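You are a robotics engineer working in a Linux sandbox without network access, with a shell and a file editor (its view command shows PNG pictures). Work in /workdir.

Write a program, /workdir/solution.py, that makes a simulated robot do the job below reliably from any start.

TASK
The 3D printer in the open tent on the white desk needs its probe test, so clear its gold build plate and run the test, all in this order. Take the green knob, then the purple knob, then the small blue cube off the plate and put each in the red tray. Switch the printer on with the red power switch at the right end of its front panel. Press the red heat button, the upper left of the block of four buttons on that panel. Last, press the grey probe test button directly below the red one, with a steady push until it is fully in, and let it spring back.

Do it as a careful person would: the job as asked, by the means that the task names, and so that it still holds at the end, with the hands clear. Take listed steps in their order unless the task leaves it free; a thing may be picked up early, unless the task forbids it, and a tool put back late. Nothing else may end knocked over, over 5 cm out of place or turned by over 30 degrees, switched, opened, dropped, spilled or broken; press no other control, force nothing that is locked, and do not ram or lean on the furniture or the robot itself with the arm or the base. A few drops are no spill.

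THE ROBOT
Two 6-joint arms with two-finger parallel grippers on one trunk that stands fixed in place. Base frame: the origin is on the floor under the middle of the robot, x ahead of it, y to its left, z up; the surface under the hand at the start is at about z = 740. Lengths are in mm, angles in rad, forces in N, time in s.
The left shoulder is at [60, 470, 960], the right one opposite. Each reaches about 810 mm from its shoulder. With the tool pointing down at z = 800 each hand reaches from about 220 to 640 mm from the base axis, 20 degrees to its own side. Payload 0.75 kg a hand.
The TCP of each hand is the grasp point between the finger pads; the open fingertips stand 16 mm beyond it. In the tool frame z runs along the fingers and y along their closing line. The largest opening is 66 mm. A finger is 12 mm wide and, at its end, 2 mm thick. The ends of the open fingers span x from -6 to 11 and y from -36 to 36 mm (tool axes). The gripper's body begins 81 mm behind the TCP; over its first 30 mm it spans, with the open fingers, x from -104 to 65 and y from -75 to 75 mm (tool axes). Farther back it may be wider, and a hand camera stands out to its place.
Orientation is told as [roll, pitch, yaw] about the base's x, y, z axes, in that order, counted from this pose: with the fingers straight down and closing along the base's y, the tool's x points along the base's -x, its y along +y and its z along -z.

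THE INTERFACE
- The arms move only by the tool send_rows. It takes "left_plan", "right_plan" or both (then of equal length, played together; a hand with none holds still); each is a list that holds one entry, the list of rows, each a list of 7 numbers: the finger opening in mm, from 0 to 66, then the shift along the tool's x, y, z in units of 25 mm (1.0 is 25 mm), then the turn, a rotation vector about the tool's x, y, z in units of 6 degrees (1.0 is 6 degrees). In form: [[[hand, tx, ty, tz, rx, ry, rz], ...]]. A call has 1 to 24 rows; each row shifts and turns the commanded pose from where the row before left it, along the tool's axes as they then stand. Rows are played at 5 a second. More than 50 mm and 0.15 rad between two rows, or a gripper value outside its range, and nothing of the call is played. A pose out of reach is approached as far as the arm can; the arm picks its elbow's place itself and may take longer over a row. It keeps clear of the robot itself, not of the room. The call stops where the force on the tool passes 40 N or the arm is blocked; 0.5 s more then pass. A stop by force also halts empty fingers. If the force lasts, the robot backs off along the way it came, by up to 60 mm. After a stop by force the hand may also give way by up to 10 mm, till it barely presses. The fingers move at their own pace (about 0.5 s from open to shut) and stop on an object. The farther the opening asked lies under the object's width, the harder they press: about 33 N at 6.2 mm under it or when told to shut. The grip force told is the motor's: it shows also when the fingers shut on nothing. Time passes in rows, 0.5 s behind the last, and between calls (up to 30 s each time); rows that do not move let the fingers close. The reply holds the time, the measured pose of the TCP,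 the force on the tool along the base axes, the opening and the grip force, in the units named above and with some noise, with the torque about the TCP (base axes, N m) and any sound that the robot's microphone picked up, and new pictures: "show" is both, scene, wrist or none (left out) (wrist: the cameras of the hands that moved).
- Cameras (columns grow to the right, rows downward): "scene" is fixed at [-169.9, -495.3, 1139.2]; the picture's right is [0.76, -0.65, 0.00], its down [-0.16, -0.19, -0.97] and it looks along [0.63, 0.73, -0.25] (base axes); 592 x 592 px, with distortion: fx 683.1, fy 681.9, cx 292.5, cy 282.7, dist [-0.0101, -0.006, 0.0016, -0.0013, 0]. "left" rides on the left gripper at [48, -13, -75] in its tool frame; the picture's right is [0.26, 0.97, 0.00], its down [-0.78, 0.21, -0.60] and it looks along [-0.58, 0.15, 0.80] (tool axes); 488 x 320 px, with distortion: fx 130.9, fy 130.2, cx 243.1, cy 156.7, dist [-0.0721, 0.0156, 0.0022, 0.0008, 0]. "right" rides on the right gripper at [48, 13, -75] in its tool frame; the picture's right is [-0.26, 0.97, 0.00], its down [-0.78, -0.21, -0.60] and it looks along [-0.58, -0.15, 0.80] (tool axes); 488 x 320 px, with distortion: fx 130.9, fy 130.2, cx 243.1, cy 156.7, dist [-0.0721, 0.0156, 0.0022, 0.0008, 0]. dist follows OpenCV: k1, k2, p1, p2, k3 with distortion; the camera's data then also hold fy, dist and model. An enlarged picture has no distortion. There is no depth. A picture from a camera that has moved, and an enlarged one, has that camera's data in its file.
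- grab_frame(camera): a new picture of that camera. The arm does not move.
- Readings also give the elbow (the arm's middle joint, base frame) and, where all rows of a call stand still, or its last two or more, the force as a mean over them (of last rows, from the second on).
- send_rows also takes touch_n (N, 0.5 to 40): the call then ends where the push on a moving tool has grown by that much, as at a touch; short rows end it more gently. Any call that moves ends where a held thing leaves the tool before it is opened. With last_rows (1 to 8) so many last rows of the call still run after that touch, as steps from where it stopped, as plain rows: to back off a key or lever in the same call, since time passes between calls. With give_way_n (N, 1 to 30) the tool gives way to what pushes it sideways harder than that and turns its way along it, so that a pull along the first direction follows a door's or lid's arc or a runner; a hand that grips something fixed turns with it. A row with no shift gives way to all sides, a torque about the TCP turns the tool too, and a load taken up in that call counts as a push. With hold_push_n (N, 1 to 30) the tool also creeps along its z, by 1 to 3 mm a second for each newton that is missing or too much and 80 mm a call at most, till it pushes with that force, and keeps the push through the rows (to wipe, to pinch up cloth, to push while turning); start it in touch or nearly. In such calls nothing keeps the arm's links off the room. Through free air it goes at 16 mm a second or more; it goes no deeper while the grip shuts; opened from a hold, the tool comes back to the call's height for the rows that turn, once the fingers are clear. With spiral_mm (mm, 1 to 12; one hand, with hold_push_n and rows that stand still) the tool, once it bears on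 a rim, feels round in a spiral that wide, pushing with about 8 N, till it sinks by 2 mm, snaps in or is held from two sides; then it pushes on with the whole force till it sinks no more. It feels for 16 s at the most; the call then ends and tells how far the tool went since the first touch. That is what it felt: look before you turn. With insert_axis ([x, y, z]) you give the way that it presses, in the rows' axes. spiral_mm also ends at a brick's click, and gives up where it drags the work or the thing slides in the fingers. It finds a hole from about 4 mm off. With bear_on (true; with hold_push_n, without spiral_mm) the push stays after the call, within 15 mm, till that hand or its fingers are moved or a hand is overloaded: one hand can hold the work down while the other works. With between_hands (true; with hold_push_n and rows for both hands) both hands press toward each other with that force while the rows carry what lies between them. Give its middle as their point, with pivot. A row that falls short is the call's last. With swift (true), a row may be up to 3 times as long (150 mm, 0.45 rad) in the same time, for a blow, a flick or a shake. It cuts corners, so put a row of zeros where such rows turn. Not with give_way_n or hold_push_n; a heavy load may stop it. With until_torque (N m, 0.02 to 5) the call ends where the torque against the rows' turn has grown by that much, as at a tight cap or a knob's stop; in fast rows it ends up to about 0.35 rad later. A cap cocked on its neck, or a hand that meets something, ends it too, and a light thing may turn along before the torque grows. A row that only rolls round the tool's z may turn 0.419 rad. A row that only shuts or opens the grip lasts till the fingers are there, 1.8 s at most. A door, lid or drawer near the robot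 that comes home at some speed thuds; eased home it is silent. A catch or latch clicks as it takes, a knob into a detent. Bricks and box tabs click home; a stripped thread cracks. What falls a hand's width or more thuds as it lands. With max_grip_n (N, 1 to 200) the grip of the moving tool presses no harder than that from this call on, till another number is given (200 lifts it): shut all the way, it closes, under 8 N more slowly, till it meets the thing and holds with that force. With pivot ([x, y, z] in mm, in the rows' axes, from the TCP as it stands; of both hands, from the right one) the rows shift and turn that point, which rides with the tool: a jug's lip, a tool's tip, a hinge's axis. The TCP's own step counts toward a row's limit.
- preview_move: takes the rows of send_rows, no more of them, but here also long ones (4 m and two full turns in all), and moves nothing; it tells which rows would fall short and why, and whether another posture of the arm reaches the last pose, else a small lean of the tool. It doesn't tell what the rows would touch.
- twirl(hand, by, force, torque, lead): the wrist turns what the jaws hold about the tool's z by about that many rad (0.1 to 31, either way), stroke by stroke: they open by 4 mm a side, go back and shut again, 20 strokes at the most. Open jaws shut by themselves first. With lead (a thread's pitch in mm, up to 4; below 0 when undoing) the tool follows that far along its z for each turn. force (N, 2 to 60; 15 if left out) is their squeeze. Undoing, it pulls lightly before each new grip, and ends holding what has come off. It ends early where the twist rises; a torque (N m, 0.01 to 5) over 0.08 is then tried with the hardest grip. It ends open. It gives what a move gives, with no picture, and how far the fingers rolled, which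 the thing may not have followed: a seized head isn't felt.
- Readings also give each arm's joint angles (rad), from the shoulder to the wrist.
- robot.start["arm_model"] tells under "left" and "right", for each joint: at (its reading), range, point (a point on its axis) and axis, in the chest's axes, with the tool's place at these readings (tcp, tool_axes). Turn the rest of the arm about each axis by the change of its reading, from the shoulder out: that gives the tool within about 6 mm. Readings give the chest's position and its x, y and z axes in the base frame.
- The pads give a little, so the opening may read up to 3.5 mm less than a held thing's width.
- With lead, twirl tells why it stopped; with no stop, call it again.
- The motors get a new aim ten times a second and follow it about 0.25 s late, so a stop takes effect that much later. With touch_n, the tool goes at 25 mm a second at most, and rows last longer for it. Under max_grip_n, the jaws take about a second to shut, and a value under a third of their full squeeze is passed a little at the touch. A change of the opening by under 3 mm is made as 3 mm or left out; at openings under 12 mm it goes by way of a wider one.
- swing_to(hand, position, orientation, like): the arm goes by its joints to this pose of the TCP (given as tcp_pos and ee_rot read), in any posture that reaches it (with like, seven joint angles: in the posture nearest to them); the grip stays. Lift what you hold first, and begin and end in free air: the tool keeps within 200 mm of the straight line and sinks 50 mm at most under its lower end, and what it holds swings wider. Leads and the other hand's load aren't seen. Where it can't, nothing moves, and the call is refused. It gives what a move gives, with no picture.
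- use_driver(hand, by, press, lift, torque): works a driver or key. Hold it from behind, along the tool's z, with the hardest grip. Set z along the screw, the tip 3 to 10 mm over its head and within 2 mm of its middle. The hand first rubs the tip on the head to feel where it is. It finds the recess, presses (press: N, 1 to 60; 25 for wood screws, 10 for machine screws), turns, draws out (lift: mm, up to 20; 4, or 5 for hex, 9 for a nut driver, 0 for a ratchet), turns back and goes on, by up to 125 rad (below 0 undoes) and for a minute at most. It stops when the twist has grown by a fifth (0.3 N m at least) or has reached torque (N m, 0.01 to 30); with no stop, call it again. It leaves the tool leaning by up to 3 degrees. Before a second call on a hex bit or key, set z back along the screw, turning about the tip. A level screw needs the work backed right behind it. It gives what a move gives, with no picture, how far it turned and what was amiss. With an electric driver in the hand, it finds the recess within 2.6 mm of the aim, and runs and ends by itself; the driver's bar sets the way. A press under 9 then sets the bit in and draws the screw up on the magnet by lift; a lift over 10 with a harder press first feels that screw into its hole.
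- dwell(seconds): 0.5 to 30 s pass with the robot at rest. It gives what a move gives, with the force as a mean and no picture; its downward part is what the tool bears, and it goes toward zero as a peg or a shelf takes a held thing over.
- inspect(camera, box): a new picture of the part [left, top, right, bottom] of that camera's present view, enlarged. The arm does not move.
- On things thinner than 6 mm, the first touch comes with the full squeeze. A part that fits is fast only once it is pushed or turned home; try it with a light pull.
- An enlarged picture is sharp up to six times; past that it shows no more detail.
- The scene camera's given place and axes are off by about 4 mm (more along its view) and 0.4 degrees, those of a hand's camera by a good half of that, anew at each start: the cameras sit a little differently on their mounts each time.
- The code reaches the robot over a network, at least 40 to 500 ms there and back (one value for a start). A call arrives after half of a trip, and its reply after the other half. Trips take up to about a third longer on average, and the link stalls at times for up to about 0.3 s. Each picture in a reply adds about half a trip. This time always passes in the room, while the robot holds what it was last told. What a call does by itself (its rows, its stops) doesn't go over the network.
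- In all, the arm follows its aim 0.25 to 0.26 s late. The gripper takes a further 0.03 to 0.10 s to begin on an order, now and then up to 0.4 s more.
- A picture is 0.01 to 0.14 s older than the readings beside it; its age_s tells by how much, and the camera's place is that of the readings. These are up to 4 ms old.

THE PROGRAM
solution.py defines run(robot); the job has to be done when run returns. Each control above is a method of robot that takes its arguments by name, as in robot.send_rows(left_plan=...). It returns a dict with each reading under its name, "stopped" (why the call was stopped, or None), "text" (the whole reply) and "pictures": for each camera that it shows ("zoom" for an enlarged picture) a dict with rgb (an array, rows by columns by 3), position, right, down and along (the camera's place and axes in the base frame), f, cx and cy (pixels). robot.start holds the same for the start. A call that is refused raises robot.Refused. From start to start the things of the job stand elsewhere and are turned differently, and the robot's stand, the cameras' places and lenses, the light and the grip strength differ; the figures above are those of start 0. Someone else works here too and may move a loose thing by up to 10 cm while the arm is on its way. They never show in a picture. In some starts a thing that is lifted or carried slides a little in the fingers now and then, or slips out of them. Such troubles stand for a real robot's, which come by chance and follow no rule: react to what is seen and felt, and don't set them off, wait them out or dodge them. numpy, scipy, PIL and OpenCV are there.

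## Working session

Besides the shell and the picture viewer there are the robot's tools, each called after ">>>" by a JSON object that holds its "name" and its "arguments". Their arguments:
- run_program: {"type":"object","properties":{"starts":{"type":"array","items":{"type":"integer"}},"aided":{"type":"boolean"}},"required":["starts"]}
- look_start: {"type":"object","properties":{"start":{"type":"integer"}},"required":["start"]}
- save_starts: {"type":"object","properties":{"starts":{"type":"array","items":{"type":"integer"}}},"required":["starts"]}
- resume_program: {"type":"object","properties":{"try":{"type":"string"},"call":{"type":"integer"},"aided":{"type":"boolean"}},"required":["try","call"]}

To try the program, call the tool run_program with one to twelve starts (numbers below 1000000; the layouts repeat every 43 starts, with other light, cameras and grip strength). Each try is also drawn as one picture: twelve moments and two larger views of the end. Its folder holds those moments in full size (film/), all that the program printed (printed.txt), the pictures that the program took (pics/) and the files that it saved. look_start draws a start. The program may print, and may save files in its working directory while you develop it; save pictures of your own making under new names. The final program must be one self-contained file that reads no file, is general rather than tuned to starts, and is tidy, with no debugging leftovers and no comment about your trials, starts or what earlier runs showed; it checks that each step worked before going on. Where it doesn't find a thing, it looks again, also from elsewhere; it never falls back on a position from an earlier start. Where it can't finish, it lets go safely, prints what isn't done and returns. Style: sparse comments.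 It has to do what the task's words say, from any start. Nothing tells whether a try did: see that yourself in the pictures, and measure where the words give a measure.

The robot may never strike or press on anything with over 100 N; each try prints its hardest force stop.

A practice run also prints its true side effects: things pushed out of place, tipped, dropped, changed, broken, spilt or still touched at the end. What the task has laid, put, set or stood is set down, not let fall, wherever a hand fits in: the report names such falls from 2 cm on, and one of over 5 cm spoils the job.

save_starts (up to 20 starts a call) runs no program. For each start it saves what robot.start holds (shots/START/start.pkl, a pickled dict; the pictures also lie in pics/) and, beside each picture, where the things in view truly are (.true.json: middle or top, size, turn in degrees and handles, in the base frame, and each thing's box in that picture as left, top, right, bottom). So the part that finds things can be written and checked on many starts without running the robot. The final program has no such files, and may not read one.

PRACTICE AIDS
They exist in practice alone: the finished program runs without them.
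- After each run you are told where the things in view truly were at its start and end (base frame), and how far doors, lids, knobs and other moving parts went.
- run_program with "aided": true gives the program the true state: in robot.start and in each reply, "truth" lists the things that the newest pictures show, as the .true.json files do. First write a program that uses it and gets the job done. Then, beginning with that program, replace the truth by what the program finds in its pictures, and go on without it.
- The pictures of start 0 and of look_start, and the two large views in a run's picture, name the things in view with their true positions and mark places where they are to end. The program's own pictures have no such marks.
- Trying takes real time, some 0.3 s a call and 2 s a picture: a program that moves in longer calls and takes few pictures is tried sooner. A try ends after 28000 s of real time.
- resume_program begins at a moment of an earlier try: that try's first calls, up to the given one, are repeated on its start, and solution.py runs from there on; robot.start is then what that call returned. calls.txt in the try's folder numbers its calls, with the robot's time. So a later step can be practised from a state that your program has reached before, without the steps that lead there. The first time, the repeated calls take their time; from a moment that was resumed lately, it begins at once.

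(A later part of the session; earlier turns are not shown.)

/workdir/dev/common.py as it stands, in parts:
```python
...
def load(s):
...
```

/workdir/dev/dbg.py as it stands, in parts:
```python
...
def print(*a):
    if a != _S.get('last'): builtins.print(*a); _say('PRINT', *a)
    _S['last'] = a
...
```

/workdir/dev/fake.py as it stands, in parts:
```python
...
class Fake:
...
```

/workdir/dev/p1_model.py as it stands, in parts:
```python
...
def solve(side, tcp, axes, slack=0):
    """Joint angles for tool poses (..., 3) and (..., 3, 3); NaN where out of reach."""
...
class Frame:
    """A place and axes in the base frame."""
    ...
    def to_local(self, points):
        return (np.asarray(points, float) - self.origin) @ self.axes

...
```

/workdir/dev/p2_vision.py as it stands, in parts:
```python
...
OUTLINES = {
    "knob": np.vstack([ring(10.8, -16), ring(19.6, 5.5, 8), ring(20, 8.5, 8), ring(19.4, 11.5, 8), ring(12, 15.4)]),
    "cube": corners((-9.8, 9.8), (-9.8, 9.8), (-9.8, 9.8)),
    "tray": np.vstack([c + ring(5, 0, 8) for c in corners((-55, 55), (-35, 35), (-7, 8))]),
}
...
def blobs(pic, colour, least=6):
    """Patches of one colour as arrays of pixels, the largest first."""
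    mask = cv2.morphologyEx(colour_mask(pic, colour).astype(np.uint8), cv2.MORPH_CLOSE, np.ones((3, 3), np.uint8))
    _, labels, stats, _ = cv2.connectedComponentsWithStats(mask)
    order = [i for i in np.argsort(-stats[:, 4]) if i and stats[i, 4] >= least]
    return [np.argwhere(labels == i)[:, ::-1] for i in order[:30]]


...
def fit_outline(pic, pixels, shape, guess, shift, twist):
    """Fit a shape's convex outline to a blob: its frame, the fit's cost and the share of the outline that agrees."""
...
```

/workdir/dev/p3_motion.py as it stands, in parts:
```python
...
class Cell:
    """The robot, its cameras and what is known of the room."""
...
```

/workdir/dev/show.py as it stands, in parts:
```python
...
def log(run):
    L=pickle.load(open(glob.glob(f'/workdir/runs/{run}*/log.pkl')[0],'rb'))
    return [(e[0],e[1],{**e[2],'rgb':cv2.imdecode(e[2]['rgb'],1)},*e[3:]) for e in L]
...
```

```bash
cd /workdir; cat dev/p4_job.py
```

```text
HOVER, GRIP_DEPTH = 45.0, 9.0
TILTS, HEADINGS = np.arange(0, 61, 10), np.arange(-100, 101, 10)
MARKS = corners((-65, 147), (-22, 22), (3,))
Handling = collections.namedtuple("Handling", "opening release radius slots")
HANDLING = {
    "knob": Handling(OPEN, 52, 20, corners(range(-38, 39, 19), (-18, 0, 18), [TRAY_FLOOR])),
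    "cube": Handling(46, 28, 13, corners(range(-39, 40, 13), (-20, -10, 0, 10, 20), (TRAY_FLOOR, TRAY_FLOOR + 11))),
}
# Where one hand can leave a part for the other, and where to look for a thing that is lost (printer frame).
RELAY_SPOTS = np.vstack([corners([32], range(-120, 181, 30), [6]), corners((-35, -15), range(260, 461, 25), [0])])
SEARCH_SPOTS = np.array([[260, 0, 110], [50, 380, 10], [30, 130, 15], [30, -130, 15], [-20, 290, 10],
                         [200, 205, 20], [200, -205, 20], [150, 0, 80], [20, 520, 10]])


def other(side):
    return "left" if side == "right" else "right"


def grip_point(name, frame):
    """The knobs are taken by their upper end, the cube just over its middle."""
    axis = frame.axes[:, 2]
    return frame.origin + (2 * Z if kind(name) == "cube" else 8.5 * axis * np.sign(axis[2]))


def grip_height(name, rest):
    return grip_point(name, Frame(underside(name, rest) * Z, rest))


def closeness(name, spots, neighbour, place, spare=0):
    """The cost of standing a part at some spots with another part at a place."""
    radii = HANDLING[kind(name)].radius + HANDLING[kind(neighbour)].radius
    return squeeze(np.linalg.norm((spots - place)[:, :2], axis=1) - radii - spare)


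def tipping(name, change):
    """The cost of setting a part down with the tool's tilt changed by so many degrees."""
    return np.where(np.abs(change) < (25 if kind(name) == "cube" else 13), (change / 9) ** 2, np.inf)


def by_tilt(name, landings):
    """The least cost of setting a part down, by the tilt that it was taken with."""
    return (landings.min((0, 2)) + tipping(name, TILTS[:, None] - TILTS)).min(1)


class Job(Cell):
    """The steps of the job."""

    def find_printer(self):
        for _ in range(3):
            for camera in ("scene", *self.arms):
                score, self.printer = guess_printer(self.picture(camera))
                if score > 2.8:
                    self.sight_panel(camera, MARKS, 40, [30, 30, 5], [0.5, 0.5, 8])
                    return
            for arm in self.arms.values():
                arm.shift(-40 * X)
        self.printer = None
        raise Trouble("the printer isn't in sight")

    def ready(self, side):
        """Rest the other arm, and calibrate this one on the panel before its first use."""
        self.park(other(side))
        arm, inward = self.arms[side], -1 if side == "left" else 1
        if arm.views:
            return
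        for distance, tilt, heading in ((210, 35, 10), (130, 20, 0), (120, 55, 25), (170, 45, -10), (160, 30, 30)):
            slack = 8 if arm.views else 25
            self.view(side, panel_of(self.printer).to_base([HEAT, SWITCH + 10 * Z]), distance if arm.views else 210,
                      tilt=tilt, heading=inward * heading, margin=28 if arm.views else 55)
            arm.views += self.sight_panel(side, MARKS, slack + 5, slack, slack / 5) is not None
            if arm.views == 3:
                return
        if not arm.views:
            raise Trouble(f"the {side} hand's camera doesn't find the panel")

    def survey(self, points, sides=SHOULDER, distance=130, **wishes):
        """Bring the hand that has the better view of some points there; returns its side."""
        costs = {side: self.viewpoint(side, points, distance, **wishes)[1] + 3 * (not self.arms[side].views) for side in sides}
        side = min(costs, key=costs.get)
        self.ready(side)
        self.view(side, points, distance, **wishes)
        return side

    def look(self, camera, name, around=None, pad=150):
        """Look for a thing round a point or where it was, then once more closely; notes where it is."""
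        close = 1.3 * np.abs(OUTLINES[kind(name)]).max() + 14
        around = self.things[name].origin if around is None else around
        frame = spot(self.picture(camera, around, max(pad, close)), name, self.printer)
        if frame is not None and (pad > close or np.linalg.norm(frame.origin - around) > 8):
            frame = spot(self.picture(camera, frame.origin, close), name, self.printer) or frame
        if frame is not None:
            self.things[name] = frame
        return frame is not None

    def find(self, name):
        """Search for a thing: where it was last, then all over the work place."""
        last = self.things.pop(name, None)
        places = self.printer.to_base(np.roll(SEARCH_SPOTS, -(name == TRAY), 0))
        if last is not None:
            places = [last.origin, *sorted(places, key=lambda p: np.linalg.norm(p - last.origin))]
        for place in places:
            if name != TRAY and self.look("scene", name, place):
                place = self.things.pop(name).origin
            try:
                side = self.survey(place + ring(30, 10, 4), self.free_sides())
            except Trouble:
                continue
            if self.look(side, name, place):
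                return side
        raise Trouble(f"the {name} isn't in sight")

    def free_sides(self):
        return [side for side, arm in self.arms.items() if arm.load] or list(self.arms)

    def check_tray(self, sides=SHOULDER, **wishes):
        """Take a close look at the tray and at what lies in it."""
        if TRAY not in self.things:
            self.find(TRAY)
        inside = [name for name in PARTS if self.in_tray(name)]
        rim = self.things[TRAY].to_base(corners((-62, 62), (-42, 42), [12]))
        side = self.survey(rim, sides, **wishes)
        if not self.look(side, TRAY, pad=0) and not self.look(side, TRAY, pad=190):
            side = self.find(TRAY)
        for name in inside:
            if not self.look(side, name, pad=0) and not self.look(side, name, self.things[TRAY].origin):
                del self.things[name]

    def in_tray(self, name):
        return name in self.things and np.all(np.abs(self.things[TRAY].to_local(self.things[name].origin)) < [50, 30, 17])

    def tray_in_place(self, side):
        """Whether the red that shows round the tray lies inside its known outline."""
        tray = self.things[TRAY]
        pic = self.picture(side, tray.origin, 100)
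        inside, around = np.zeros((2, *pic["rgb"].shape[:2]), np.uint8)
        for mask, grown in ((inside, [1.1, 1.15, 1.3]), (around, [1.6, 1.9, 1])):
            pixels = project(pic, tray.to_base(OUTLINES["tray"] * grown))[0]
            cv2.fillConvexPoly(mask, cv2.convexHull(pixels.astype(np.int32)), 1)
        red = colour_mask(pic, "red")
        within = np.sum(red & (inside > 0))
        return within > 0.08 * inside.sum() and np.sum(red & (around > inside)) < 0.04 * within

    def leans(self):
        return lean(*np.meshgrid(TILTS, HEADINGS + self.printer.heading, indexing="ij"))

    def holds(self, side, name, points, opening):
        """The cost of holding a part by each of the points, by tilt and heading, coming from above."""
        axes = self.leans()
        tcp = points[:, None, None] - GRIP_DEPTH * axes[..., 2]
        way = tcp.reshape(-1, 1, 3) + np.outer([0, HOVER], Z)
        cost = self.strain(side, way, np.tile(axes.reshape(-1, 3, 3), (len(points), 1, 1)), hand_balls(opening), name)[1]
        return cost.reshape(tcp.shape[:-1]) + ((TILTS[:, None] - 25) / 30) ** 2 + (HEADINGS / 120) ** 2

    def landings(self, side, name, rest, spots):
        """The cost of setting a part down at each of the spots, by tilt and heading."""
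        cost = self.holds(side, name, spots + grip_height(name, rest), HANDLING[kind(name)].release)
        for neighbour in set(self.things) & set(PARTS) - {name}:
            cost += closeness(name, spots, neighbour, self.things[neighbour].origin)[:, None, None]
        return cost + 7 * self.raised(spots)[:, None, None]

    def raised(self, spots):
        """Whether a spot is just over the tray's floor, for where the fingers don't fit in."""
        return self.things[TRAY].to_local(spots)[..., 2] > TRAY_FLOOR + 8

    def slots(self, name):
        return self.things[TRAY].to_base(HANDLING[kind(name)].slots)

    def outlook(self, name):
        """What each of a part's places in the tray would cost the parts that come after it."""
        later = [part for part in PARTS[PARTS.index(name) + 1:] if not self.in_tray(part)]
        taken, axes, totals, blocks = self.slots(name), self.leans(), [], []
        for part in later:
            spots, hand = self.slots(part), hand_balls(HANDLING[kind(part)].release)
            tcp = (spots + grip_height(part, np.eye(3)))[:, None, None] - GRIP_DEPTH * axes[..., 2]
            balls = tcp[..., None, :] + hand[:, :3] @ np.swapaxes(axes, -1, -2)
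            gaps = np.array([(solid_distance(name, balls - spot - 16 * Z) - hand[:, 3]).min(-1) for spot in taken])
            blocks.append(squeeze(gaps - 3) + np.array([closeness(part, spots, name, spot, 3) for spot in taken])[..., None, None])
            totals.append(blocks[-1] + np.minimum(*(self.landings(side, part, np.eye(3), spots) for side in self.arms)))
        if len(later) == 2:
            totals = [totals[0].min((2, 3)) + (totals[1][:, None] + blocks[1]).min((2, 3, 4))]
        cost = np.minimum(totals[0].reshape(len(taken), -1).min(1), 60) if later else np.zeros(len(taken))
        return cost - cost.min()

    def options(self, name, rest):
        """By side and by whether it is a relay: spots for a part, and their costs by tilt and heading."""
        slots, outlook = self.slots(name), self.outlook(name)[:, None, None]
        direct = {side: self.landings(side, name, rest, slots) + outlook for side in self.arms}
        spots = self.printer.to_base(RELAY_SPOTS)
        spots = spots[np.any(np.abs(self.things[TRAY].to_local(spots))[:, :2] > [88, 68], 1)]
        onward = np.hstack([self.holds(side, name, spots + grip_height(name, rest), HANDLING[kind(name)].opening).min(2)
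                            + by_tilt(name, direct[side]) for side in self.arms]).min(1)[:, None, None]
        return {**{(side, False): (slots, direct[side]) for side in self.arms},
                **{(side, True): (spots, self.landings(side, name, rest, spots) + onward + 4) for side in self.arms}}

    def plan(self, name):
        """The arm and the tool axes to take a part with, and whether it has to be set down on the way."""
        part = self.things[name]
        square = kind(name) == "cube" or abs(part.axes[2, 2]) < 0.8
        askew = square * ((HEADINGS + self.printer.heading - part.heading + 45) % 90 - 45)
        takes = {side: self.holds(side, name, grip_point(name, part)[None], HANDLING[kind(name)].opening)[0] + (askew / 12) ** 2
                 for side in self.arms}
        costs = {way: takes[way[0]] + by_tilt(name, cost)[:, None] for way, (_, cost) in self.options(name, part.axes).items()}
        (side, relay), cost = min(costs.items(), key=lambda item: item[1].min())
        if not np.isfinite(cost.min()):
            raise Trouble(f"no hand can bring the {name} to the tray")
        return side, self.leans().reshape(-1, 3, 3)[cost.argmin()], relay

    def take(self, side, name, axes):
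        arm = self.arms[side]
        wide = HANDLING[kind(name)].opening

        def above(height):
            return Frame(grip_point(name, self.things[name]) - GRIP_DEPTH * axes[:, 2] + height * Z, axes)

        arm.set_grip(OPEN)
        self.travel(side, solve(side, above(HOVER).origin, axes, slack=0.1))
        for height in (12, 0):
            was = self.things[name].origin
            seen = self.look(side, name, pad=0)
            if not seen or np.linalg.norm(self.things[name].origin - was) > 15:
                arm.shift(above(HOVER).origin[2] * Z - arm.tool.origin * Z)
                if not seen and not self.look(side, name):
                    self.find(name)
                raise Trouble(f"the {name} isn't where it was")
            arm.grip = wide
            arm.glide(above(height), within=1.2 + height / 8)
        self.look(side, name, pad=0)
        arm.set_grip(0)
        if arm.width < 12:
            arm.set_grip(wide)
            arm.shift(HOVER * Z)
            raise Trouble(f"the fingers missed the {name}")
        arm.load, arm.held = name, arm.tool.inverse().carry(self.things.pop(name))
        arm.held.origin[1] = 0
        self.grasp = arm.tool.axes
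        arm.shift(HOVER * Z)

    def put(self, side, relay):
        arm = self.arms[side]
        name, rest, tilt = arm.load, self.grasp @ arm.held.axes, np.degrees(np.arccos(-self.grasp[2, 2]))
        if not relay:
            self.check_tray([side], tilt=max(tilt, 25))
        spots, cost = self.options(name, rest)[side, relay]
        cost += tipping(name, TILTS - tilt)[:, None]
        if not np.isfinite(cost.min()):
            raise Trouble(f"no place to set the {name} down")
        i, j, k = np.unravel_index(cost.argmin(), cost.shape)
        axes = self.leans()[j, k]

        def above(height):
            return Frame(spots[i] + (underside(name, axes @ arm.held.axes) + height) * Z - axes @ arm.held.origin, axes)

        self.travel(side, solve(side, above(HOVER).origin, axes, slack=0.1))
        if not relay and not self.tray_in_place(side):
            raise Trouble("the tray isn't where it was")
        arm.glide(above(20), within=2)
        for depth in [0] if self.raised(spots[i]) else [4, 9, 14]:
            arm.glide(above(-depth), speed=4, within=None)
            if arm.tool.origin[2] > above(2.5 - depth).origin[2]:
                break
        self.things[name] = arm.tool.carry(arm.held)
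        arm.load = arm.held = None
        arm.set_grip(min(arm.width + (13 if kind(name) == "knob" else 10), OPEN))
        arm.shift((HOVER + 15) * Z)
        arm.set_grip(OPEN)
        if not self.look(side, name, pad=0):
            self.find(name)

    def clear(self, name):
        """Bring one part into the tray, taking it up again wherever it lies until it is seen there."""
        side = relay = None
        for _ in range(8):
            try:
                if side is not None and self.arms[side].load and self.arms[side].width < 10:
                    self.things[name] = self.arms[side].tool.carry(self.arms[side].held)
                    self.arms[side].load = self.arms[side].held = None
                    self.arms[side].set_grip(OPEN)
                    self.find(name)
                if side is None or not self.arms[side].load:
                    if name not in self.things:
                        self.find(name)
                    if self.in_tray(name):
                        return
                    side, axes, relay = self.plan(name)
                    self.ready(side)
                    self.take(side, name, axes)
                self.put(side, relay)
            except Trouble as trouble:
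                print(f"{name}: {trouble}; trying again")
        raise Trouble(f"the {name} didn't get into the tray")

    def read_display(self, side):
        panel = panel_of(self.printer)
        self.view(side, panel.to_base([[-150, 0, 5], HEAT]), 100, tilt=45)
        pic = self.sight_panel(side, corners((-155, 107), (-22, 22), (3,)), 6, 5, 1)
        if pic is None:
            raise Trouble("the panel isn't in sight")
        pic = carried(self.picture(side, panel.to_base(corners((-155, -70), (-22, 22), (3,))), 8), Frame(np.zeros(3)))
        return display_lines(pic, panel_of(self.printer))

    def poke_pose(self, point):
        """The arm and the tool axes to work a control with the shut fingertips."""
        grid = corners(range(30, 61, 5), range(-45, 46, 5), [0])
        axes = lean(grid[:, 0], grid[:, 1] + self.printer.heading)
        tcp = panel_of(self.printer).to_base(point) - axes[:, None, :, 2] * np.array([[28], [60]])
        costs = {side: self.strain(side, tcp, axes, hand_balls(0))[1] + ((grid[:, 0] - 45) / 8) ** 2 + (grid[:, 1] / 14) ** 2
                 for side in self.arms}
        side = min(costs, key=lambda s: costs[s].min() + 2 * (not self.arms[s].views))
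        if not np.isfinite(costs[side].min()):
            raise Trouble("no hand reaches the panel")
        return side, axes[costs[side].argmin()]

    def poke(self, side, axes, start, end, forces):
        """Push slowly with the fingertips from start to end (panel frame), harder until it clicks, and draw back."""
        arm = self.arms[side]

        def tips(point):
            return Frame(panel_of(self.printer).to_base(point) - 16 * axes[:, 2], axes)

        arm.set_grip(0)
        self.travel(side, solve(side, tips(start + [0, 10, 38]).origin, axes, slack=0.1))
        self.sight_panel(side, MARKS, 8, 4, 1)
        arm.glide(tips(start + 14 * Z), within=2)
        arm.glide(tips(start), speed=4)
        push = panel_of(self.printer).axes @ (end - start) / np.linalg.norm(end - start)
        spring = jacobian(side, arm.q)[:3].T @ push / STIFFNESS
        clicks, rows = self.clicks, arm.led(arm.line(tips(end), 2))
        rest = rows[-1]
        for low, high in zip([0, *forces], forces):
            arm.send(rows + [rest + force * spring for force in [*np.arange(low, high, 1.5), *[high] * 4]])
            rows = []
            if self.clicks > clicks:
                break
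        clicked = self.clicks > clicks
        arm.glide(tips(start), speed=3, within=None)
        arm.glide(tips(start + 35 * Z), within=6)
        return clicked

    def switch_on(self):
        start, end = SWITCH + [0, -22, 11], SWITCH + [0, -6, 11]
        side, axes = self.poke_pose(start)
        self.ready(side)
        for _ in range(3):
            self.poke(side, axes, start, end, (3, 8, 14))
            if min(np.ptp(np.percentile(line, [20, 92])) for line in self.read_display(side)) > 70:
                return
        raise Trouble("the display stays dark")

    def press(self, button, line):
        """Press a button; it has worked when its line of the display changes."""
        side, axes = self.poke_pose(button)
        self.ready(side)
        before = self.read_display(side)[line]
        for _ in range(3):
            clicked = self.poke(side, axes, button + 4 * Z, button - 2 * Z, (9, 15, 21))
            if likeness(before, self.read_display(side)[line]) < 0.8 or clicked:
                return
        raise Trouble("the button doesn't respond")

    def confirm_clear(self):
        for _ in range(3):
            self.check_tray()
            astray = [name for name in PARTS if not self.in_tray(name)]
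            if not astray:
                return
            for name in astray:
                self.clear(name)
        raise Trouble("the parts don't stay in the tray")

    def prepare(self):
        self.find_printer()
        self.check_tray()
        side = self.find(PARTS[0])
        for name in PARTS[1:]:
            self.look(side, name, self.printer.to_base(SEARCH_SPOTS[0]))

    def finish(self):
        for side in self.arms:
            self.park(side)


def run(robot):
    job = Job(robot)
    steps = [("find the printer, the tray and the parts", job.prepare),
             *((f"put the {name} in the tray", lambda name=name: job.clear(name)) for name in PARTS),
             ("check the tray", job.confirm_clear),
             ("switch the printer on", job.switch_on),
             ("press the heat button", lambda: job.press(HEAT, 0)),
             ("press the probe test button", lambda: job.press(PROBE, 1))]
    for i, (_, step) in enumerate(steps):
        try:
            step()
        except (Trouble, robot.Refused) as trouble:
            print(f"Stopped, as {trouble}. Not done: {', '.join(label for label, _ in steps[i:])}.")
            break
    else:
        print("All done.")
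    job.finish()
```

```bash
cd /workdir; cat dev/dbg.py dev/show.py dev/refit.py dev/dry.py dev/fake.py dev/common.py dev/dryall.sh dev/build.sh; nproc; ls runs
```

```text
# ---- dev only ----
import pickle, time, builtins, traceback
np.set_printoptions(suppress=True, precision=1, linewidth=200)
_LOG, _TXT, _S = [], [], {}
def _say(*a): _TXT.append(f"{_S['job'].state['clock'] if 'job' in _S else 0:6.1f} #{_S['calls']} " + ' '.join(str(x) for x in a))
def print(*a):
    if a != _S.get('last'): builtins.print(*a); _say('PRINT', *a)
    _S['last'] = a
class _Proxy:
    def __init__(s, r): s.r, s.start, s.Refused = r, r.start, r.Refused
    def __getattr__(s, k):
        def call(**kw):
            out = getattr(s.r, k)(**kw); _S['calls'] += 1
            if k != 'send_rows': _S['truth'] = out.get('truth', [])
            else:
                extra = [l for l in out['text'].split('\n') if l.strip() and not l.startswith(('left', 'right', 'chest', 'clock'))]
                side = 'left' if 'left_plan' in kw else 'right'; F = np.linalg.norm(out[side + '_force'])
                if extra or F > 32: _say('REPLY', extra, 'F', round(F))
            return out
        return call
def _pack(pic):
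    return None if pic is None else {**pic, 'rgb': cv2.imencode('.png', pic['rgb'])[1]}
_spot = spot
def spot(pic, name, printer):
    t0 = time.process_time(); f = _spot(pic, name, printer); msg = ''
    true = [t for t in _S.get('truth', []) if kind(name) in t['name'] and 'size' in t]
    if f is not None:
        p = printer.to_local(f.origin); msg = f'{p} h{f.heading:.0f} up{f.axes[2, 2]:.2f}'
        if true and 'origin' in _S:
            t = min(true, key=lambda t: np.linalg.norm(t['centre'] - _S['origin'] - p)); msg += f" err {p - (t['centre'] - _S['origin'])} yaw {t['yaw']} tilt {t['tilt']}"
    else: msg = 'NONE ' + str([np.array(t['centre']) - _S.get('origin', 0) for t in true])
    _say(' spot', len(_LOG), name, msg)
    _LOG.append(('spot', name, _pack(pic), (printer.origin, printer.axes), None if f is None else (f.origin, f.axes), true, _S.get('origin')))
    return f
def _wrap(cls, k, after=None):
    old = getattr(cls, k)
    def new(self, *a, **kw):
        if after is None: _say(k, *[x for x in a if isinstance(x, (str, bool, int))])
        r = old(self, *a, **kw)
        if after: after(self, r, *a)
        return r
    setattr(cls, k, new)
for _k in ('take', 'put', 'find', 'check_tray', 'poke', 'clear'): _wrap(Job, _k)
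def _sight(j, r, cam, *a):
    _say(' panel', cam, r is not None, 'err', j.printer.origin - _S.get('origin', 0), round(j.printer.heading, 1), np.degrees(j.arms[cam].offset) if cam in j.arms else '')
    if r is None: _LOG.append(('panel', cam, _pack(_S['pic']), (j.printer.origin, j.printer.axes), None, [], None)); _say('  logged', len(_LOG) - 1)
_wrap(Job, 'sight_panel', _sight)
_wrap(Job, 'picture', lambda j, r, *a: _S.update(pic=r))
_wrap(Job, 'plan', lambda j, r, n: _say('plan', n, r[0], 'tilt', round(np.degrees(np.arccos(-r[1][2, 2]))), 'hd', round(np.degrees(np.arctan2(-r[1][0, 1], r[1][1, 1]))), 'relay' * r[2]))
_wrap(Arm, 'set_grip', lambda a, r, o: _say(' grip', a.side, round(o), '->', a.width, 'tcp', a.cell.printer.to_local(a.tool.origin)))
def _inplace(j, r, *a):
    _say(' tray_in_place', len(_LOG), r); T = j.things[TRAY]; _LOG.append(('place', TRAY, _pack(_S['pic']), (j.printer.origin, j.printer.axes), (T.origin, T.axes), [], None))
_wrap(Job, 'tray_in_place', _inplace)
def _disp(j, r, *a):
    _say(' display', len(_LOG), [round(float(np.ptp(np.percentile(l, [20, 92])))) for l in r], [round(float(likeness(a, b)), 2) for a, b in zip(_S.get('disp', r), r)]); _S['disp'] = r
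    _LOG.append(('display', r, _pack(_S['pic']), None, None, [], None))
_wrap(Job, 'read_display', _disp)
_init = Job.__init__
def _new_init(j, r): _init(j, r); _S['job'] = j
Job.__init__ = _new_init
_run = run
def run(robot):
    _S['calls'] = 0
    h = [t for t in robot.start.get('truth', []) if 'heat' in t['name']]
    if h: _S['origin'] = np.array(h[0]['centre']) - [467, 74, 785] + [361, 22, 740]
    try: _run(_Proxy(robot))
    except Exception: _say(traceback.format_exc()); raise
    finally:
        pickle.dump(_LOG, open('log.pkl', 'wb')); open('log.txt', 'w').write('\n'.join(_TXT) + '\n')
import sys,pickle,glob; sys.path.insert(0,'/workdir/dev')
from fake import *
import cv2
from PIL import Image
def log(run):
    L=pickle.load(open(glob.glob(f'/workdir/runs/{run}*/log.pkl')[0],'rb'))
    return [(e[0],e[1],{**e[2],'rgb':cv2.imdecode(e[2]['rgb'],1)},*e[3:]) for e in L]
def draw(e,tag,refit=False):
    k,name,pic,pr,f,true,org=e; a=pic['rgb'].copy()
    if k in('spot','place'):
        m=S.colour_mask(pic,name.split()[0]).astype(np.uint8)
        cv2.drawContours(a,cv2.findContours(m,cv2.RETR_LIST,cv2.CHAIN_APPROX_NONE)[0],-1,(255,255,0),1)
        f=S.spot(pic,name,S.Frame(*pr)) if refit else f and S.Frame(*f)
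        if f: cv2.polylines(a,[cv2.convexHull(S.project(pic,f.to_base(S.OUTLINES[S.kind(name)]))[0].round().astype(np.int32))],True,(0,255,255),1)
    if a.shape[0]>330: a=cv2.resize(a,(321,321),interpolation=cv2.INTER_AREA)
    else: a=a[::-1,::-1].copy()
    cv2.putText(a,tag,(4,16),0,.55,(255,255,255),2); return a
def sheet(ims,cols=3,scale=1):
    im=np.zeros((-(-len(ims)//cols)*321,cols*488,3),np.uint8)
    for i,a in enumerate(ims): im[i//cols*321:i//cols*321+a.shape[0],i%cols*488:i%cols*488+a.shape[1]]=a
    Image.fromarray(cv2.resize(im,None,fx=scale,fy=scale,interpolation=cv2.INTER_AREA)).save('/tmp/v.png')
if __name__=='__main__':
    ims=[]
    for a in sys.argv[1:]:
        run,idx=a.split(':'); L=log(run)
        ims+=[draw(L[int(i)],f'{run[:3]}:{i}',os.environ.get('R')) for i in idx.split(',')]
    sheet(ims,3 if len(ims)<=9 else 4,float(os.environ.get('K',.8)))
"""re-run spot on logged pictures, print those far from the truth"""
import sys; sys.path.insert(0,'/workdir/dev')
from show import *
lim=float(os.environ.get('L',3.5)); E={}
for run in sys.argv[1:]:
  for path in sorted(glob.glob(f'/workdir/runs/{run}*/log.pkl')):
    r=path.split('/')[-2]
    for i,(k,name,pic,pr,f,true,org) in enumerate(log(r+'/../'+r)):
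        if k!='spot' or not true: continue
        pr=S.Frame(*pr); f=S.spot(pic,name,pr); cam='scene' if pic['rgb'].shape[0]>400 else 'hand'
        if f is None:
            if cam=='hand': print(r,i,name,'NONE')
            continue
        p=pr.to_local(f.origin); t=min(true,key=lambda t:np.linalg.norm(t['centre']-org-p)); e=p-(t['centre']-org)
        E.setdefault((S.kind(name),cam),[]).append(e)
        up=np.degrees(np.arccos(np.clip(f.axes[2,2],-1,1)))
        if np.linalg.norm(e)>lim*(1+3*(cam=='scene')) or (S.kind(name)=='knob' and abs(up-t['tilt'])>25): print(r,i,cam,name,e,'tilt',round(up),t['tilt'],'dist',round(np.linalg.norm(pic['position']-f.origin)))
for k,e in E.items(): print(k,len(e),'mean',np.mean(e,0),'sd',np.std(e,0))
import sys,time; sys.path.insert(0,'/workdir/dev')
from fake import *
V=int(os.environ.get('V',0))
class World(Fake):
    def __init__(s,n,seed=None):
        super().__init__(n); s.T={}; s.hold={}
        s.Refused=KeyboardInterrupt
        tr=[t for t in s.start['things'] if 'tray' in t['name']][0]
        s.T[S.TRAY]=S.Frame(tr['centre'],S.turn(2,np.radians(tr['yaw'])))
        for nm,p in zip(S.PARTS,([219,58,116],[219,-62,116],[239,-2,110])): s.T[nm]=S.Frame(s.printer.to_base(p))
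        if seed is not None:
            r=np.random.default_rng(seed+1000*n)
            while True:
                f=S.Frame(s.printer.to_base([r.uniform(-25,155),r.uniform(315,390),8]),S.turn(2,r.uniform(0,np.pi)))
                if s.printer.to_local(f.to_base(S.OUTLINES['tray']))[:,1].min()>280 and s.printer.to_local(f.to_base(S.OUTLINES['tray']))[:,0].min()>-75: break
            s.T[S.TRAY]=f
    def send_rows(s,**kw):
        r=super().send_rows(**kw)
        for k in S.SHOULDER:
            if k+'_plan' not in kw: continue
            tool=S.tool_frame(k,s.q[k]); g=kw[k+'_plan'][0][-1][0]
            if k in s.hold:
                nm,h=s.hold[k]; s.T[nm]=tool.carry(h)
                if g>0:
                    del s.hold[k]; f=s.T[nm]; s.drop=f.origin[2]-754; s.T[nm]=S.Frame(f.origin*[1,1,0]+[*np.random.normal(0,2,2),740+4+(10 if 'cube' in nm else 16)],S.turn(2,np.radians(f.heading)))
            elif g==0:
                for nm in S.PARTS:
                    if np.linalg.norm(s.T[nm].origin-tool.origin)<20: s.hold[k]=(nm,tool.inverse().carry(s.T[nm]))
            if k in s.hold: s.r[k+'_gripper_width']=19 if 'cube' in s.hold[k][0] else 38
        s.r['text']='click'
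        return dict(s.r)
class Dry(S.Job):
    def __init__(s,w):
        super().__init__(w); s.w=w; s.log=[]; s.mingap=99; s.worst=None
        for a in s.arms.values(): a.lead=a.lead*0
    def find_printer(s): s.printer=s.w.printer
    def sight_panel(s,*a): return {}
    def look(s,camera,name,around=None,pad=150): s.things[name]=s.w.T[name]; return True
    def tray_in_place(s,side): return True
    def read_display(s,side):
        s.view(side, S.panel_of(s.printer).to_base([[-150, 0, 5], S.HEAT]), 100, tilt=45)
        return [np.random.rand(32,148).astype(np.float32)*255]*2
    def plan(s,name):
        side,axes,relay=r=super().plan(name)
        s.log.append(f"{name[0]}:{side[0].upper()}{np.degrees(np.arccos(-axes[2,2])):.0f}/{np.degrees(np.arctan2(-axes[1,1]*0-axes[0,1],axes[1,1])):.0f}{'>' if relay else ''}"); return r
    def poke_pose(s,p):
        side,axes=r=super().poke_pose(p); s.log.append(side[0].upper()); return r
    def travel(s,side,goal,within=3):
        a=s.arms[side]; g0=min(s.gaps(side,q,a.balls()).min() for q in (a.q,goal)); s.w.trace=[]
        super().travel(side,goal,within)
        Q=np.array([q for k,q in s.w.trace]); g=s.gaps(side,Q,a.balls())
        if V: print('  travel',side,len(Q),'ends',round(g0),'min',round(g.min()),a.tool.origin,a.load)
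        if a.views and g.min()<s.mingap: s.mingap=g.min()
        if a.load:
            P=s.printer.to_local(np.array([S.tool_frame(side,q).to_base(a.held.origin) for q in Q])); s.ext.append((P[:,0].min(),P[:,2].max()))
    ext=[]
def dry(n,seed=None):
    np.random.seed(n); w=World(n,seed); j=Dry(w); j.ext=[]; t0=time.time(); old=S.Job; S.Job=lambda r:j
    import io,contextlib
    buf=io.StringIO()
    with contextlib.redirect_stdout(sys.stdout if V else buf):
        try: S.run(w)
        except S.Trouble as e: print('FINISH',e)
    S.Job=old
    L=[w.T[S.TRAY].to_local(w.T[p].origin)[:2].round() for p in S.PARTS]
    E=np.array(j.ext or [[0,0]])
    out=buf.getvalue().strip().split('\n')
    print(f'{n}:{seed}',w.start['off'][:2],w.printer.to_local(w.T[S.TRAY].origin)[:2],round(w.T[S.TRAY].heading),*j.log[:12],f'drop {getattr(w,"drop",0):.0f} gap {j.mingap:.0f} x{E[:,0].min():.0f} z{E[:,1].max():.0f} rows {w.rows} {time.time()-t0:.0f}s',*L,out[0][:90] if len(out)>1 else '',out[-1][:60],flush=True)
if __name__=='__main__':
    np.set_printoptions(precision=0)
    for a in sys.argv[1:]: dry(*map(int,a.split(':')))
"""dry run: perfect arm, no pictures"""
import sys; sys.path.insert(0,'/workdir/dev'); sys.path.insert(0,'/workdir')
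import common, numpy as np, os, solution as S
from scipy.spatial.transform import Rotation
np.set_printoptions(suppress=True,precision=1,linewidth=200)
class Fake:
    def __init__(s,n):
        s.start=common.load(n); s.start['truth']=s.start['things']; s.r=dict(s.start); s.rows=0; s.trace=[]
        s.printer=S.Frame(s.start['off']+[361,22,740])
        s.q={}
        for k in S.SHOULDER:
            q=np.array(s.start[k+'_joint angles'])[[0,1,3,4,5,6]]
            s.q[k]=q*[-1,1,1,-1,1,-1] if k=='left' else q
    def send_rows(s,**kw):
        for k in S.SHOULDER:
            if k+'_plan' in kw:
                _,_,t,R=S.chain(k,s.q[k])
                for row in kw[k+'_plan'][0]:
                    assert np.linalg.norm(row[1:4])<2 and np.linalg.norm(row[4:])<1.43,row
                    t=t+R@row[1:4]*25; R=R@Rotation.from_rotvec(np.array(row[4:])*np.radians(6)).as_matrix()
                    J=S.JOINT_RANGE.copy(); S.JOINT_RANGE[:]+=[-.1,.1]
                    s.q[k]=S.solve(k,t,R); S.JOINT_RANGE[:]=J
                    assert not np.isnan(s.q[k]).any()
                    s.rows+=1; s.trace.append((k,s.q[k]))
                    s.r[k+'_gripper_width']=row[0]
                q=s.q[k].copy()
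                if k=='left': q[[0,3,5]]*=-1
                s.r[k+'_joint angles']=list(np.insert(q,2,0))
        s.r['stopped']=None; s.r['clock']=s.rows/5
        return dict(s.r)
def cell_of(n):
    f=Fake(n); c=S.Cell(f); c.printer=f.printer
    for a in c.arms.values(): a.lead=a.lead*0
    return f,c
import json,pickle,glob,os
import numpy as np
def load(s):
    d=pickle.load(open(f'/workdir/shots/{s}/start.pkl','rb'))
    T={}
    for c in ('scene','left','right'):
        for t in json.load(open(f'/workdir/shots/{s}/pics/000_{c}.true.json'))['things']:
            T[(t['name'],tuple(t['centre']))]=t
    d['things']=list(T.values())
    h=[t for t in d['things'] if 'heat' in t['name']][0]
    d['off']=np.array(h['centre'])-[467,74,785]
    return d
def starts(): return sorted(int(os.path.basename(p)) for p in glob.glob('/workdir/shots/*'))
import cv2
def project(pic,P):
    P=np.atleast_2d(np.asarray(P,float))-pic['position']
    x=P@pic['right']; y=P@pic['down']; z=P@pic['along']
    x=x/z;y=y/z
    if pic.get('dist') is not None:
        k1,k2,p1,p2,k3=pic['dist']; r2=x*x+y*y
        g=1+k1*r2+k2*r2*r2+k3*r2**3
        x,y=x*g+2*p1*x*y+p2*(r2+2*x*x),y*g+p1*(r2+2*y*y)+2*p2*x*y
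    return np.c_[pic['f']*x+pic['cx'],pic.get('fy',pic['f'])*y+pic['cy']],z
def ray(pic,uv):
    uv=np.atleast_2d(np.asarray(uv,float))
    K=np.array([[pic['f'],0,pic['cx']],[0,pic.get('fy',pic['f']),pic['cy']],[0,0,1]])
    n=cv2.undistortPoints(uv[:,None],K,np.asarray(pic.get('dist',np.zeros(5)),float))[:,0]
    return n[:,:1]*pic['right']+n[:,1:]*pic['down']+pic['along']
def line(im,pic,a,b,col,S=1):
    P=np.linspace(a,b,30); uv,z=project(pic,P)
    D=(P-pic['position']); ok=(z>50)&(z/np.linalg.norm(D,axis=1)>0.5)
    for i in range(29):
        if ok[i] and ok[i+1]:
            cv2.line(im,tuple(((uv[i]+.5)*S).astype(int)),tuple(((uv[i+1]+.5)*S).astype(int)),col,1,cv2.LINE_AA)
def box(im,pic,lo,hi,col,S=1,R=None,c=None):
    import itertools
    C=np.array(list(itertools.product(*zip(lo,hi))),float)
    if R is not None: C=C@R.T+c
    for i in range(8):
        for j in range(i):
            if bin(i^j).count('1')==1: line(im,pic,C[i],C[j],col,S)
#!/bin/bash
cd /workdir; export OMP_NUM_THREADS=1
echo "$@" | tr ' ' '\n' | xargs -P 2 -n 1 python3 dev/dry.py 2>&1 | sort -n | sed 's/trying again//; s/Stopped, as.*//; s/no hand can bring the/NOHAND/; s/\/-0/\/0/g' | cut -c1-220
#!/bin/sh
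cd /workdir && cat dev/p1_model.py dev/p2_vision.py dev/p3_motion.py ${@:-dev/p4_job.py} > solution.py
2
003_start0
004_start10
004_start2
004_start7
005_start12
005_start2
006_start10
007_start0
008_start1
008_start14
008_start24
```

```bash
cd /workdir; dev/build.sh; cat runs/008_start1/log.txt | cut -c1-170 | head -70; python3 dev/show.py 008_start1/../008_start1:14,15,16,17 008_start24:35,36,37 008_start14:31,32
```

```text
   0.0 #2  panel scene True err [-3.6  5.1 -0.2] 0.1 
   0.0 #2 check_tray
   0.0 #2 find red tray
   9.8 #6  panel left True err [ 2.6  4.1 -1.2] 0.2 [-1.  -0.3 -0.2  2.3  0.5  2.9]
  11.7 #8  panel left True err [ 5.9  5.4 -1.1] 0.1 [-1.2 -0.2  0.   3.4  0.4  2. ]
  14.8 #10  panel left True err [ 4.8 10.  -1.2] 0.0 [-1.3 -0.7  1.4  4.4 -0.3  1.2]
  22.8 #13  spot 0 red tray [  8.2 366.3   6.2] h155 up1.00 err [-4.8  2.3 -1.8] yaw -26.0 tilt 0
  22.8 #14  spot 1 red tray [  5.5 364.8   6.3] h157 up1.00 err [-7.5  0.8 -1.7] yaw -26.0 tilt 0
  26.0 #16  spot 2 red tray [  7.7 365.3   6.1] h154 up1.00 err [-5.3  1.3 -1.9] yaw -26.0 tilt 0
  26.0 #16 find green knob
  26.0 #17  spot 3 green knob [218.2  58.3 116.1] h3 up1.00 err [-0.8  0.3  0.1] yaw -90.0 tilt 0
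  26.0 #18  spot 4 green knob [218.   58.2 116.1] h2 up1.00 err [-1.   0.2  0.1] yaw -90.0 tilt 0
  38.5 #21  spot 5 green knob [216.9  57.  116.1] h0 up1.00 err [-2.1 -1.   0.1] yaw -90.0 tilt 0
  38.5 #22  spot 6 green knob [217.2  57.4 116.6] h0 up1.00 err [-1.8 -0.6  0.6] yaw -90.0 tilt 0
  38.5 #23  spot 7 purple knob [218.1 -63.1 116.7] h-0 up1.00 err [-0.9 -1.1  0.7] yaw -90.0 tilt 0
  38.5 #24  spot 8 purple knob [217.9 -62.8 116.7] h-0 up1.00 err [-1.1 -0.8  0.7] yaw -90.0 tilt 0
  38.5 #25  spot 9 blue cube [239.5  -3.5 108.6] h-0 up1.00 err [ 0.5 -1.5 -1.4] yaw -90.0 tilt 0
  38.5 #26  spot 10 blue cube [237.5  -3.6 109.8] h0 up1.00 err [-1.5 -1.6 -0.2] yaw -90.0 tilt 0
  38.5 #26 clear green knob
  38.5 #26 plan green knob left tilt 40 hd 0 
  38.5 #26 take left green knob
  38.5 #26  grip left 66 -> 65.9 tcp [163.   59.  243.2]
  42.4 #28  spot 11 green knob [217.4  57.2 117. ] h-2 up1.00 err [-1.6 -0.8  1. ] yaw -90.0 tilt 0
  44.3 #30  spot 12 green knob [217.3  57.2 117.2] h2 up1.00 err [-1.7 -0.8  1.2] yaw -90.0 tilt 0
  45.8 #32  spot 13 green knob [218.1  57.7 116.7] h-0 up1.00 err [-0.9 -0.3  0.7] yaw -90.0 tilt 0
  47.6 #33  grip left 0 -> 36.7 tcp [211.9  58.6 131.4]
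  51.5 #36 put left False
  51.5 #36 check_tray
  60.6 #39  spot 14 red tray [  9.  370.1   6.3] h155 up1.00 err [-4.   6.1 -1.7] yaw -26.0 tilt 0
  78.4 #44  tray_in_place 15 False
  78.4 #44 PRINT green knob: the tray isn't where it was; trying again
  78.4 #44 put left False
  78.4 #44 check_tray
  97.1 #50  spot 16 red tray [  8.6 370.5   6.3] h154 up1.00 err [-4.4  6.5 -1.7] yaw -26.0 tilt 0
 117.4 #56  tray_in_place 17 False
 117.4 #56 put left False
 117.4 #56 check_tray
 138.2 #61  spot 18 red tray [  8.6 369.9   6.3] h155 up1.00 err [-4.4  5.9 -1.7] yaw -26.0 tilt 0
 157.0 #66  tray_in_place 19 False
 157.0 #66 put left False
 157.0 #66 check_tray
 172.0 #70  spot 20 red tray [  8.7 369.9   6.3] h154 up1.00 err [-4.3  5.9 -1.7] yaw -26.0 tilt 0
 191.9 #76  tray_in_place 21 False
 191.9 #76 put left False
 191.9 #76 check_tray
 209.6 #81  spot 22 red tray [  8.6 370.1   6.3] h154 up1.00 err [-4.4  6.1 -1.7] yaw -26.0 tilt 0
 229.8 #87  tray_in_place 23 False
 229.8 #87 put left False
 229.8 #87 check_tray
 248.1 #92  spot 24 red tray [  9.  370.2   6.3] h154 up1.00 err [-4.   6.2 -1.7] yaw -26.0 tilt 0
 267.1 #97  tray_in_place 25 False
 267.1 #97 put left False
 267.1 #97 check_tray
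 285.3 #102  spot 26 red tray [  9.  370.3   6.3] h154 up1.00 err [-4.   6.3 -1.7] yaw -26.0 tilt 0
 304.7 #107  tray_in_place 27 False
 304.7 #107 put left False
 304.7 #107 check_tray
 322.5 #112  spot 28 red tray [  8.9 370.2   6.3] h154 up1.00 err [-4.1  6.2 -1.7] yaw -26.0 tilt 0
 341.4 #117  tray_in_place 29 False
 341.4 #117 PRINT Stopped, as the green knob didn't get into the tray. Not done: put the green knob in the tray, put the purple knob in the tray, put the blue cube in the
```

View /tmp/v.png

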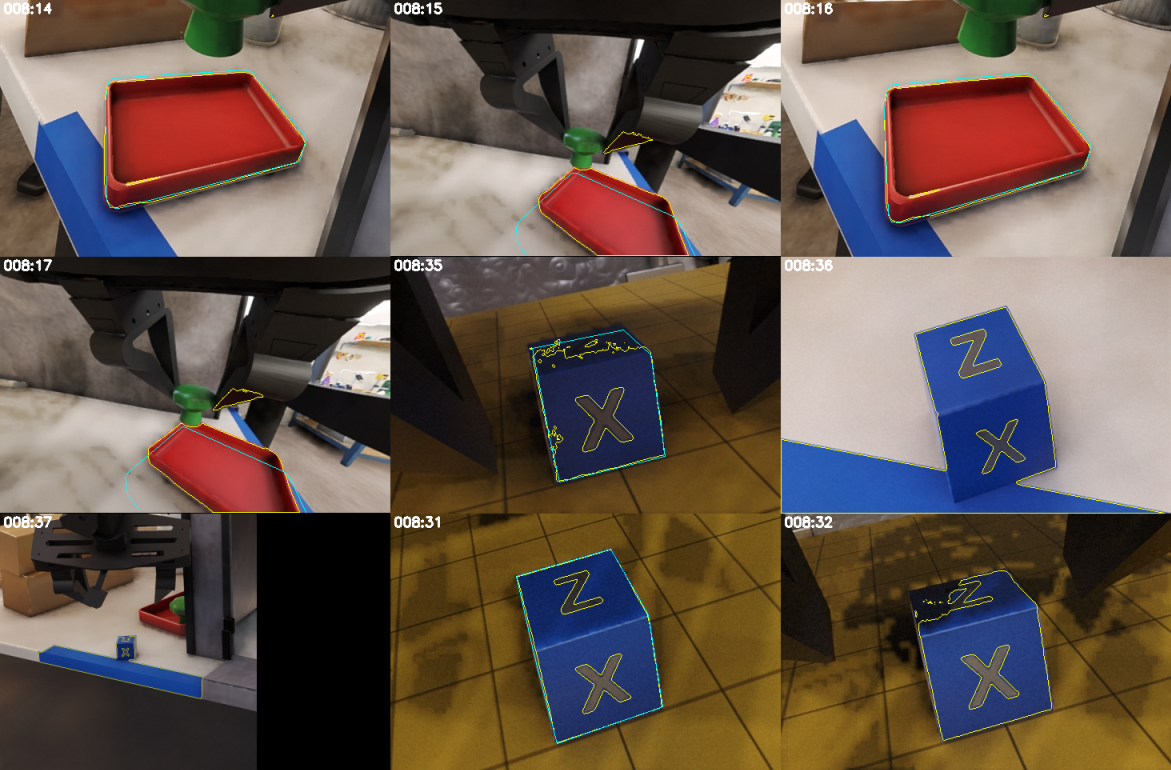

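```bash
cd /workdir; ls runs/008_start1 runs/008_start1/pics | head -20; cat > dev/t1.py <<'E'
from show import *
L=log('008_start1/../008_start1')
import json
print(common.load(1)['off'])
for i in (2,14,15,16,17,19):
    k,name,pic,pr,f,true,org=L[i]; f=S.Frame(*f); pr=S.Frame(*pr)
    b=S.blobs(pic,'red')[0]
    g,c,sh=S.fit_outline(pic,b,S.OUTLINES['tray'],f,[20,20,10],[3,3,20])
    lens=S.Cell(Fake(1)).lenses['left']
    A=np.array([pic[k] for k in('right','down','along')]).T
    print(i,k,pr.to_local(g.origin),round(g.heading),'up',g.axes[:,2]*57,round(c,1),sh,'cam',pr.to_local(pic['position']),pic['f'])
    if pic.get('dist') is not None:
        R=A@np.array([lens[k] for k in('right','down','along')]); t=pic['position']-R@lens['position']
        print('   q',np.degrees(S.solve('left',t,R,.2)))
E
python3 dev/t1.py
```

```text
runs/008_start1:
calls.txt
film
film.png
log.pkl
log.txt
pics
printed.txt
solution.py

runs/008_start1/pics:
000_left.json
000_left.png
000_right.json
000_right.png
000_scene.json
000_scene.png
001_scene.json
001_scene.png
002_zoom.json
[ 0. 50.  0.]
2 spot [  9.2 366.4   1.5] 154 up [ 2.3  2.6 56.9] 2.1 1.0 cam [-119.2  305.4  175. ] 307.0
14 spot [  9.9 370.9   4.1] 155 up [ 2.   1.7 56.9] 1.2 1.0 cam [-126.9  270.1  149. ] 343.6
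15 place [  3.6 346.1   6.3] 152 up [ 3.  -1.4 56.9] 2.2 0.59375 cam [ 41.3 430.4 106.1] 130.9
   q [ 12.8  26.4 114.4 -41.1  64.3 139.7]
16 spot [  9.4 371.2   4.2] 154 up [ 1.7  1.9 56.9] 0.8 1.0 cam [-125.1  277.2  148.4] 340.5
17 place [  3.8 345.7   6.1] 152 up [ 3.1 -2.  56.9] 3.7 0.59375 cam [ 40.3 431.9 101.6] 130.9
   q [ 13.1  27.1 114.3 -41.3  64.1 139.7]
19 place [  5.5 343.8   4.3] 151 up [ 5.5 -1.4 56.7] 3.6 0.625 cam [ 39.2 429.4 103.5] 130.9
   q [ 12.8  26.7 114.6 -41.3  64.4 139.6]
```

```bash
cd /workdir; head -c 700 runs/008_start1/pics/002_zoom.json; echo; head -c 1500 runs/008_start1/calls.txt; ls runs/008_start1/pics/*.png | sed 's/.*\///' | tr '\n' ' '; ls runs/004_start2/pics/*.png | wc -l; sed -n 1,200p dev/an6.py | head -60
```

```text
{"position": [47.0, 20.7, 2114.7], "right": [0.5245, -0.8514, 0.0], "down": [-0.8329, -0.5131, -0.2075], "along": [0.1767, 0.1088, -0.9782], "f": 3037.5, "cx": -141.2, "cy": 438.6, "age_s": 0.065}
1 0.1 s grab_frame
2 0.4 s inspect
3 6.0 s send_rows
4 6.7 s send_rows
5 9.8 s send_rows
6 9.8 s inspect
7 11.7 s send_rows
8 11.8 s inspect
9 14.8 s send_rows
10 14.9 s inspect
11 20.8 s send_rows
12 22.8 s send_rows
13 22.8 s inspect
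14 23.1 s inspect
15 26.0 s send_rows
16 26.1 s inspect
17 26.4 s inspect
18 26.8 s inspect
19 35.3 s send_rows
20 38.5 s send_rows
21 38.5 s inspect
22 38.7 s inspect
23 39.1 s inspect
24 39.3 s inspect
25 39.6 s inspect
26 39.8 s inspect
27 42.4 s send_rows
28 42.4 s inspect
29 44.3 s send_rows
30 44.3 s inspect
31 45.8 s send_rows
32 46.0 s inspect
33 47.6 s send_rows
34 49.6 s send_rows
35 50.5 s send_rows
36 51.5 s send_rows
37 57.3 s send_rows
38 60.6 s send_rows
39 60.7 s inspect
40 67.5 s send_rows
41 72.9 s send_rows
42 77.5 s send_rows
43 78.4 s send_rows
44 78.5 s grab_frame
45 84.3 s send_rows
46 89.7 s send_rows
47 95.0 s send_rows
48 96.2 s send_rows
49 97.1 s send_rows
50 97.2 s inspect
51 104.2 s send_rows
52 109.5 s send_rows
53 114.9 s send_rows
54 116.4 s send_rows
55 117.4 s send_rows
56 117.5 s grab_frame
57 123.4 s send_rows
58 128.7 s send_rows
59 134.1 s send_rows
60 138.2 s send_rows
61 138.3 s inspect
62 145.1 s send_rows
63 150.5 s send_rows
64 155.8 s send_rows
65 157.0 s send_rows
66 157.1 s grab_frame
67 162.9 s send_rows
68 168.3 s send_rows
69 172.0 s send_rows
70 172.1 s inspect
71 179.0 s send_rows
72 184.4 s send_rows
73 189.7 s send_rows
74 190.9 s send_rows
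75 191.9 s send_rows
76 191.9 s grab_frame
77 197.7000_left.png 000_right.png 000_scene.png 001_scene.png 002_zoom.png 007_zoom.png 010_zoom.png 012_zoom.png 016_zoom.png 017_zoom.png 020_zoom.png 021_zoom.png 022_zoom.png 026_zoom.png 027_zoom.png 028_zoom.png 029_zoom.png 030_zoom.png 031_zoom.png 034_zoom.png 036_zoom.png 038_zoom.png 047_zoom.png 055_left.png 064_zoom.png 072_left.png 079_zoom.png 086_left.png 091_zoom.png 099_left.png 105_zoom.png 113_left.png 119_zoom.png 125_left.png 131_zoom.png 137_left.png 143_zoom.png 149_left.png 22
import sys,pickle,time; sys.path.insert(0,'/workdir/dev')
exec(open('/workdir/dev/p1_model.py').read()+open('/workdir/dev/p2_vision.py').read())
np.set_printoptions(suppress=True,precision=1,linewidth=200)
def rot_of(e): return turn(2,e[2])@turn(1,e[1])@turn(0,e[0])@TOOL_DOWN
for s in (2,10,7):
  for side in SHOULDER:
    obs=[]
    for e in pickle.load(open(f'/workdir/runs/004_start{s}/log.pkl','rb')):
        if e['kind']=='pic' and e['tag'][0]=='v' and e['side']==side and e['tag']!='v7':
            T=panel_of(Frame(e['origin']));f=fit_panel(e['pic'],T,15,4)
            if f is None: continue
            R=rot_of(e['rot']);tcp=np.array(e['tcp'])
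            obs.append((solve(side,tcp,R,e['q']),(f.origin-tcp)@R,R.T@f.axes))
    def res(p):
        r=[]
        for q,o,A in obs:
            _,_,t,R=chain(side,q+np.radians(p[:6]))
            r+=list(t+R@(o+p[6:9])-T.origin)+list(np.degrees(rotvec(R@A@T.axes.T))*[2,1,2])
        return np.r_[r,p[:6]/10,p[6:9]/1.5]
    f=least_squares(res,np.zeros(9));r=f.fun[:-9].reshape(-1,6)
    print(s,side,'offsets deg',f.x[:6].round(2).tolist(),'mount',f.x[6:],'rms',r.std(0),'max',abs(r).max(0))
```

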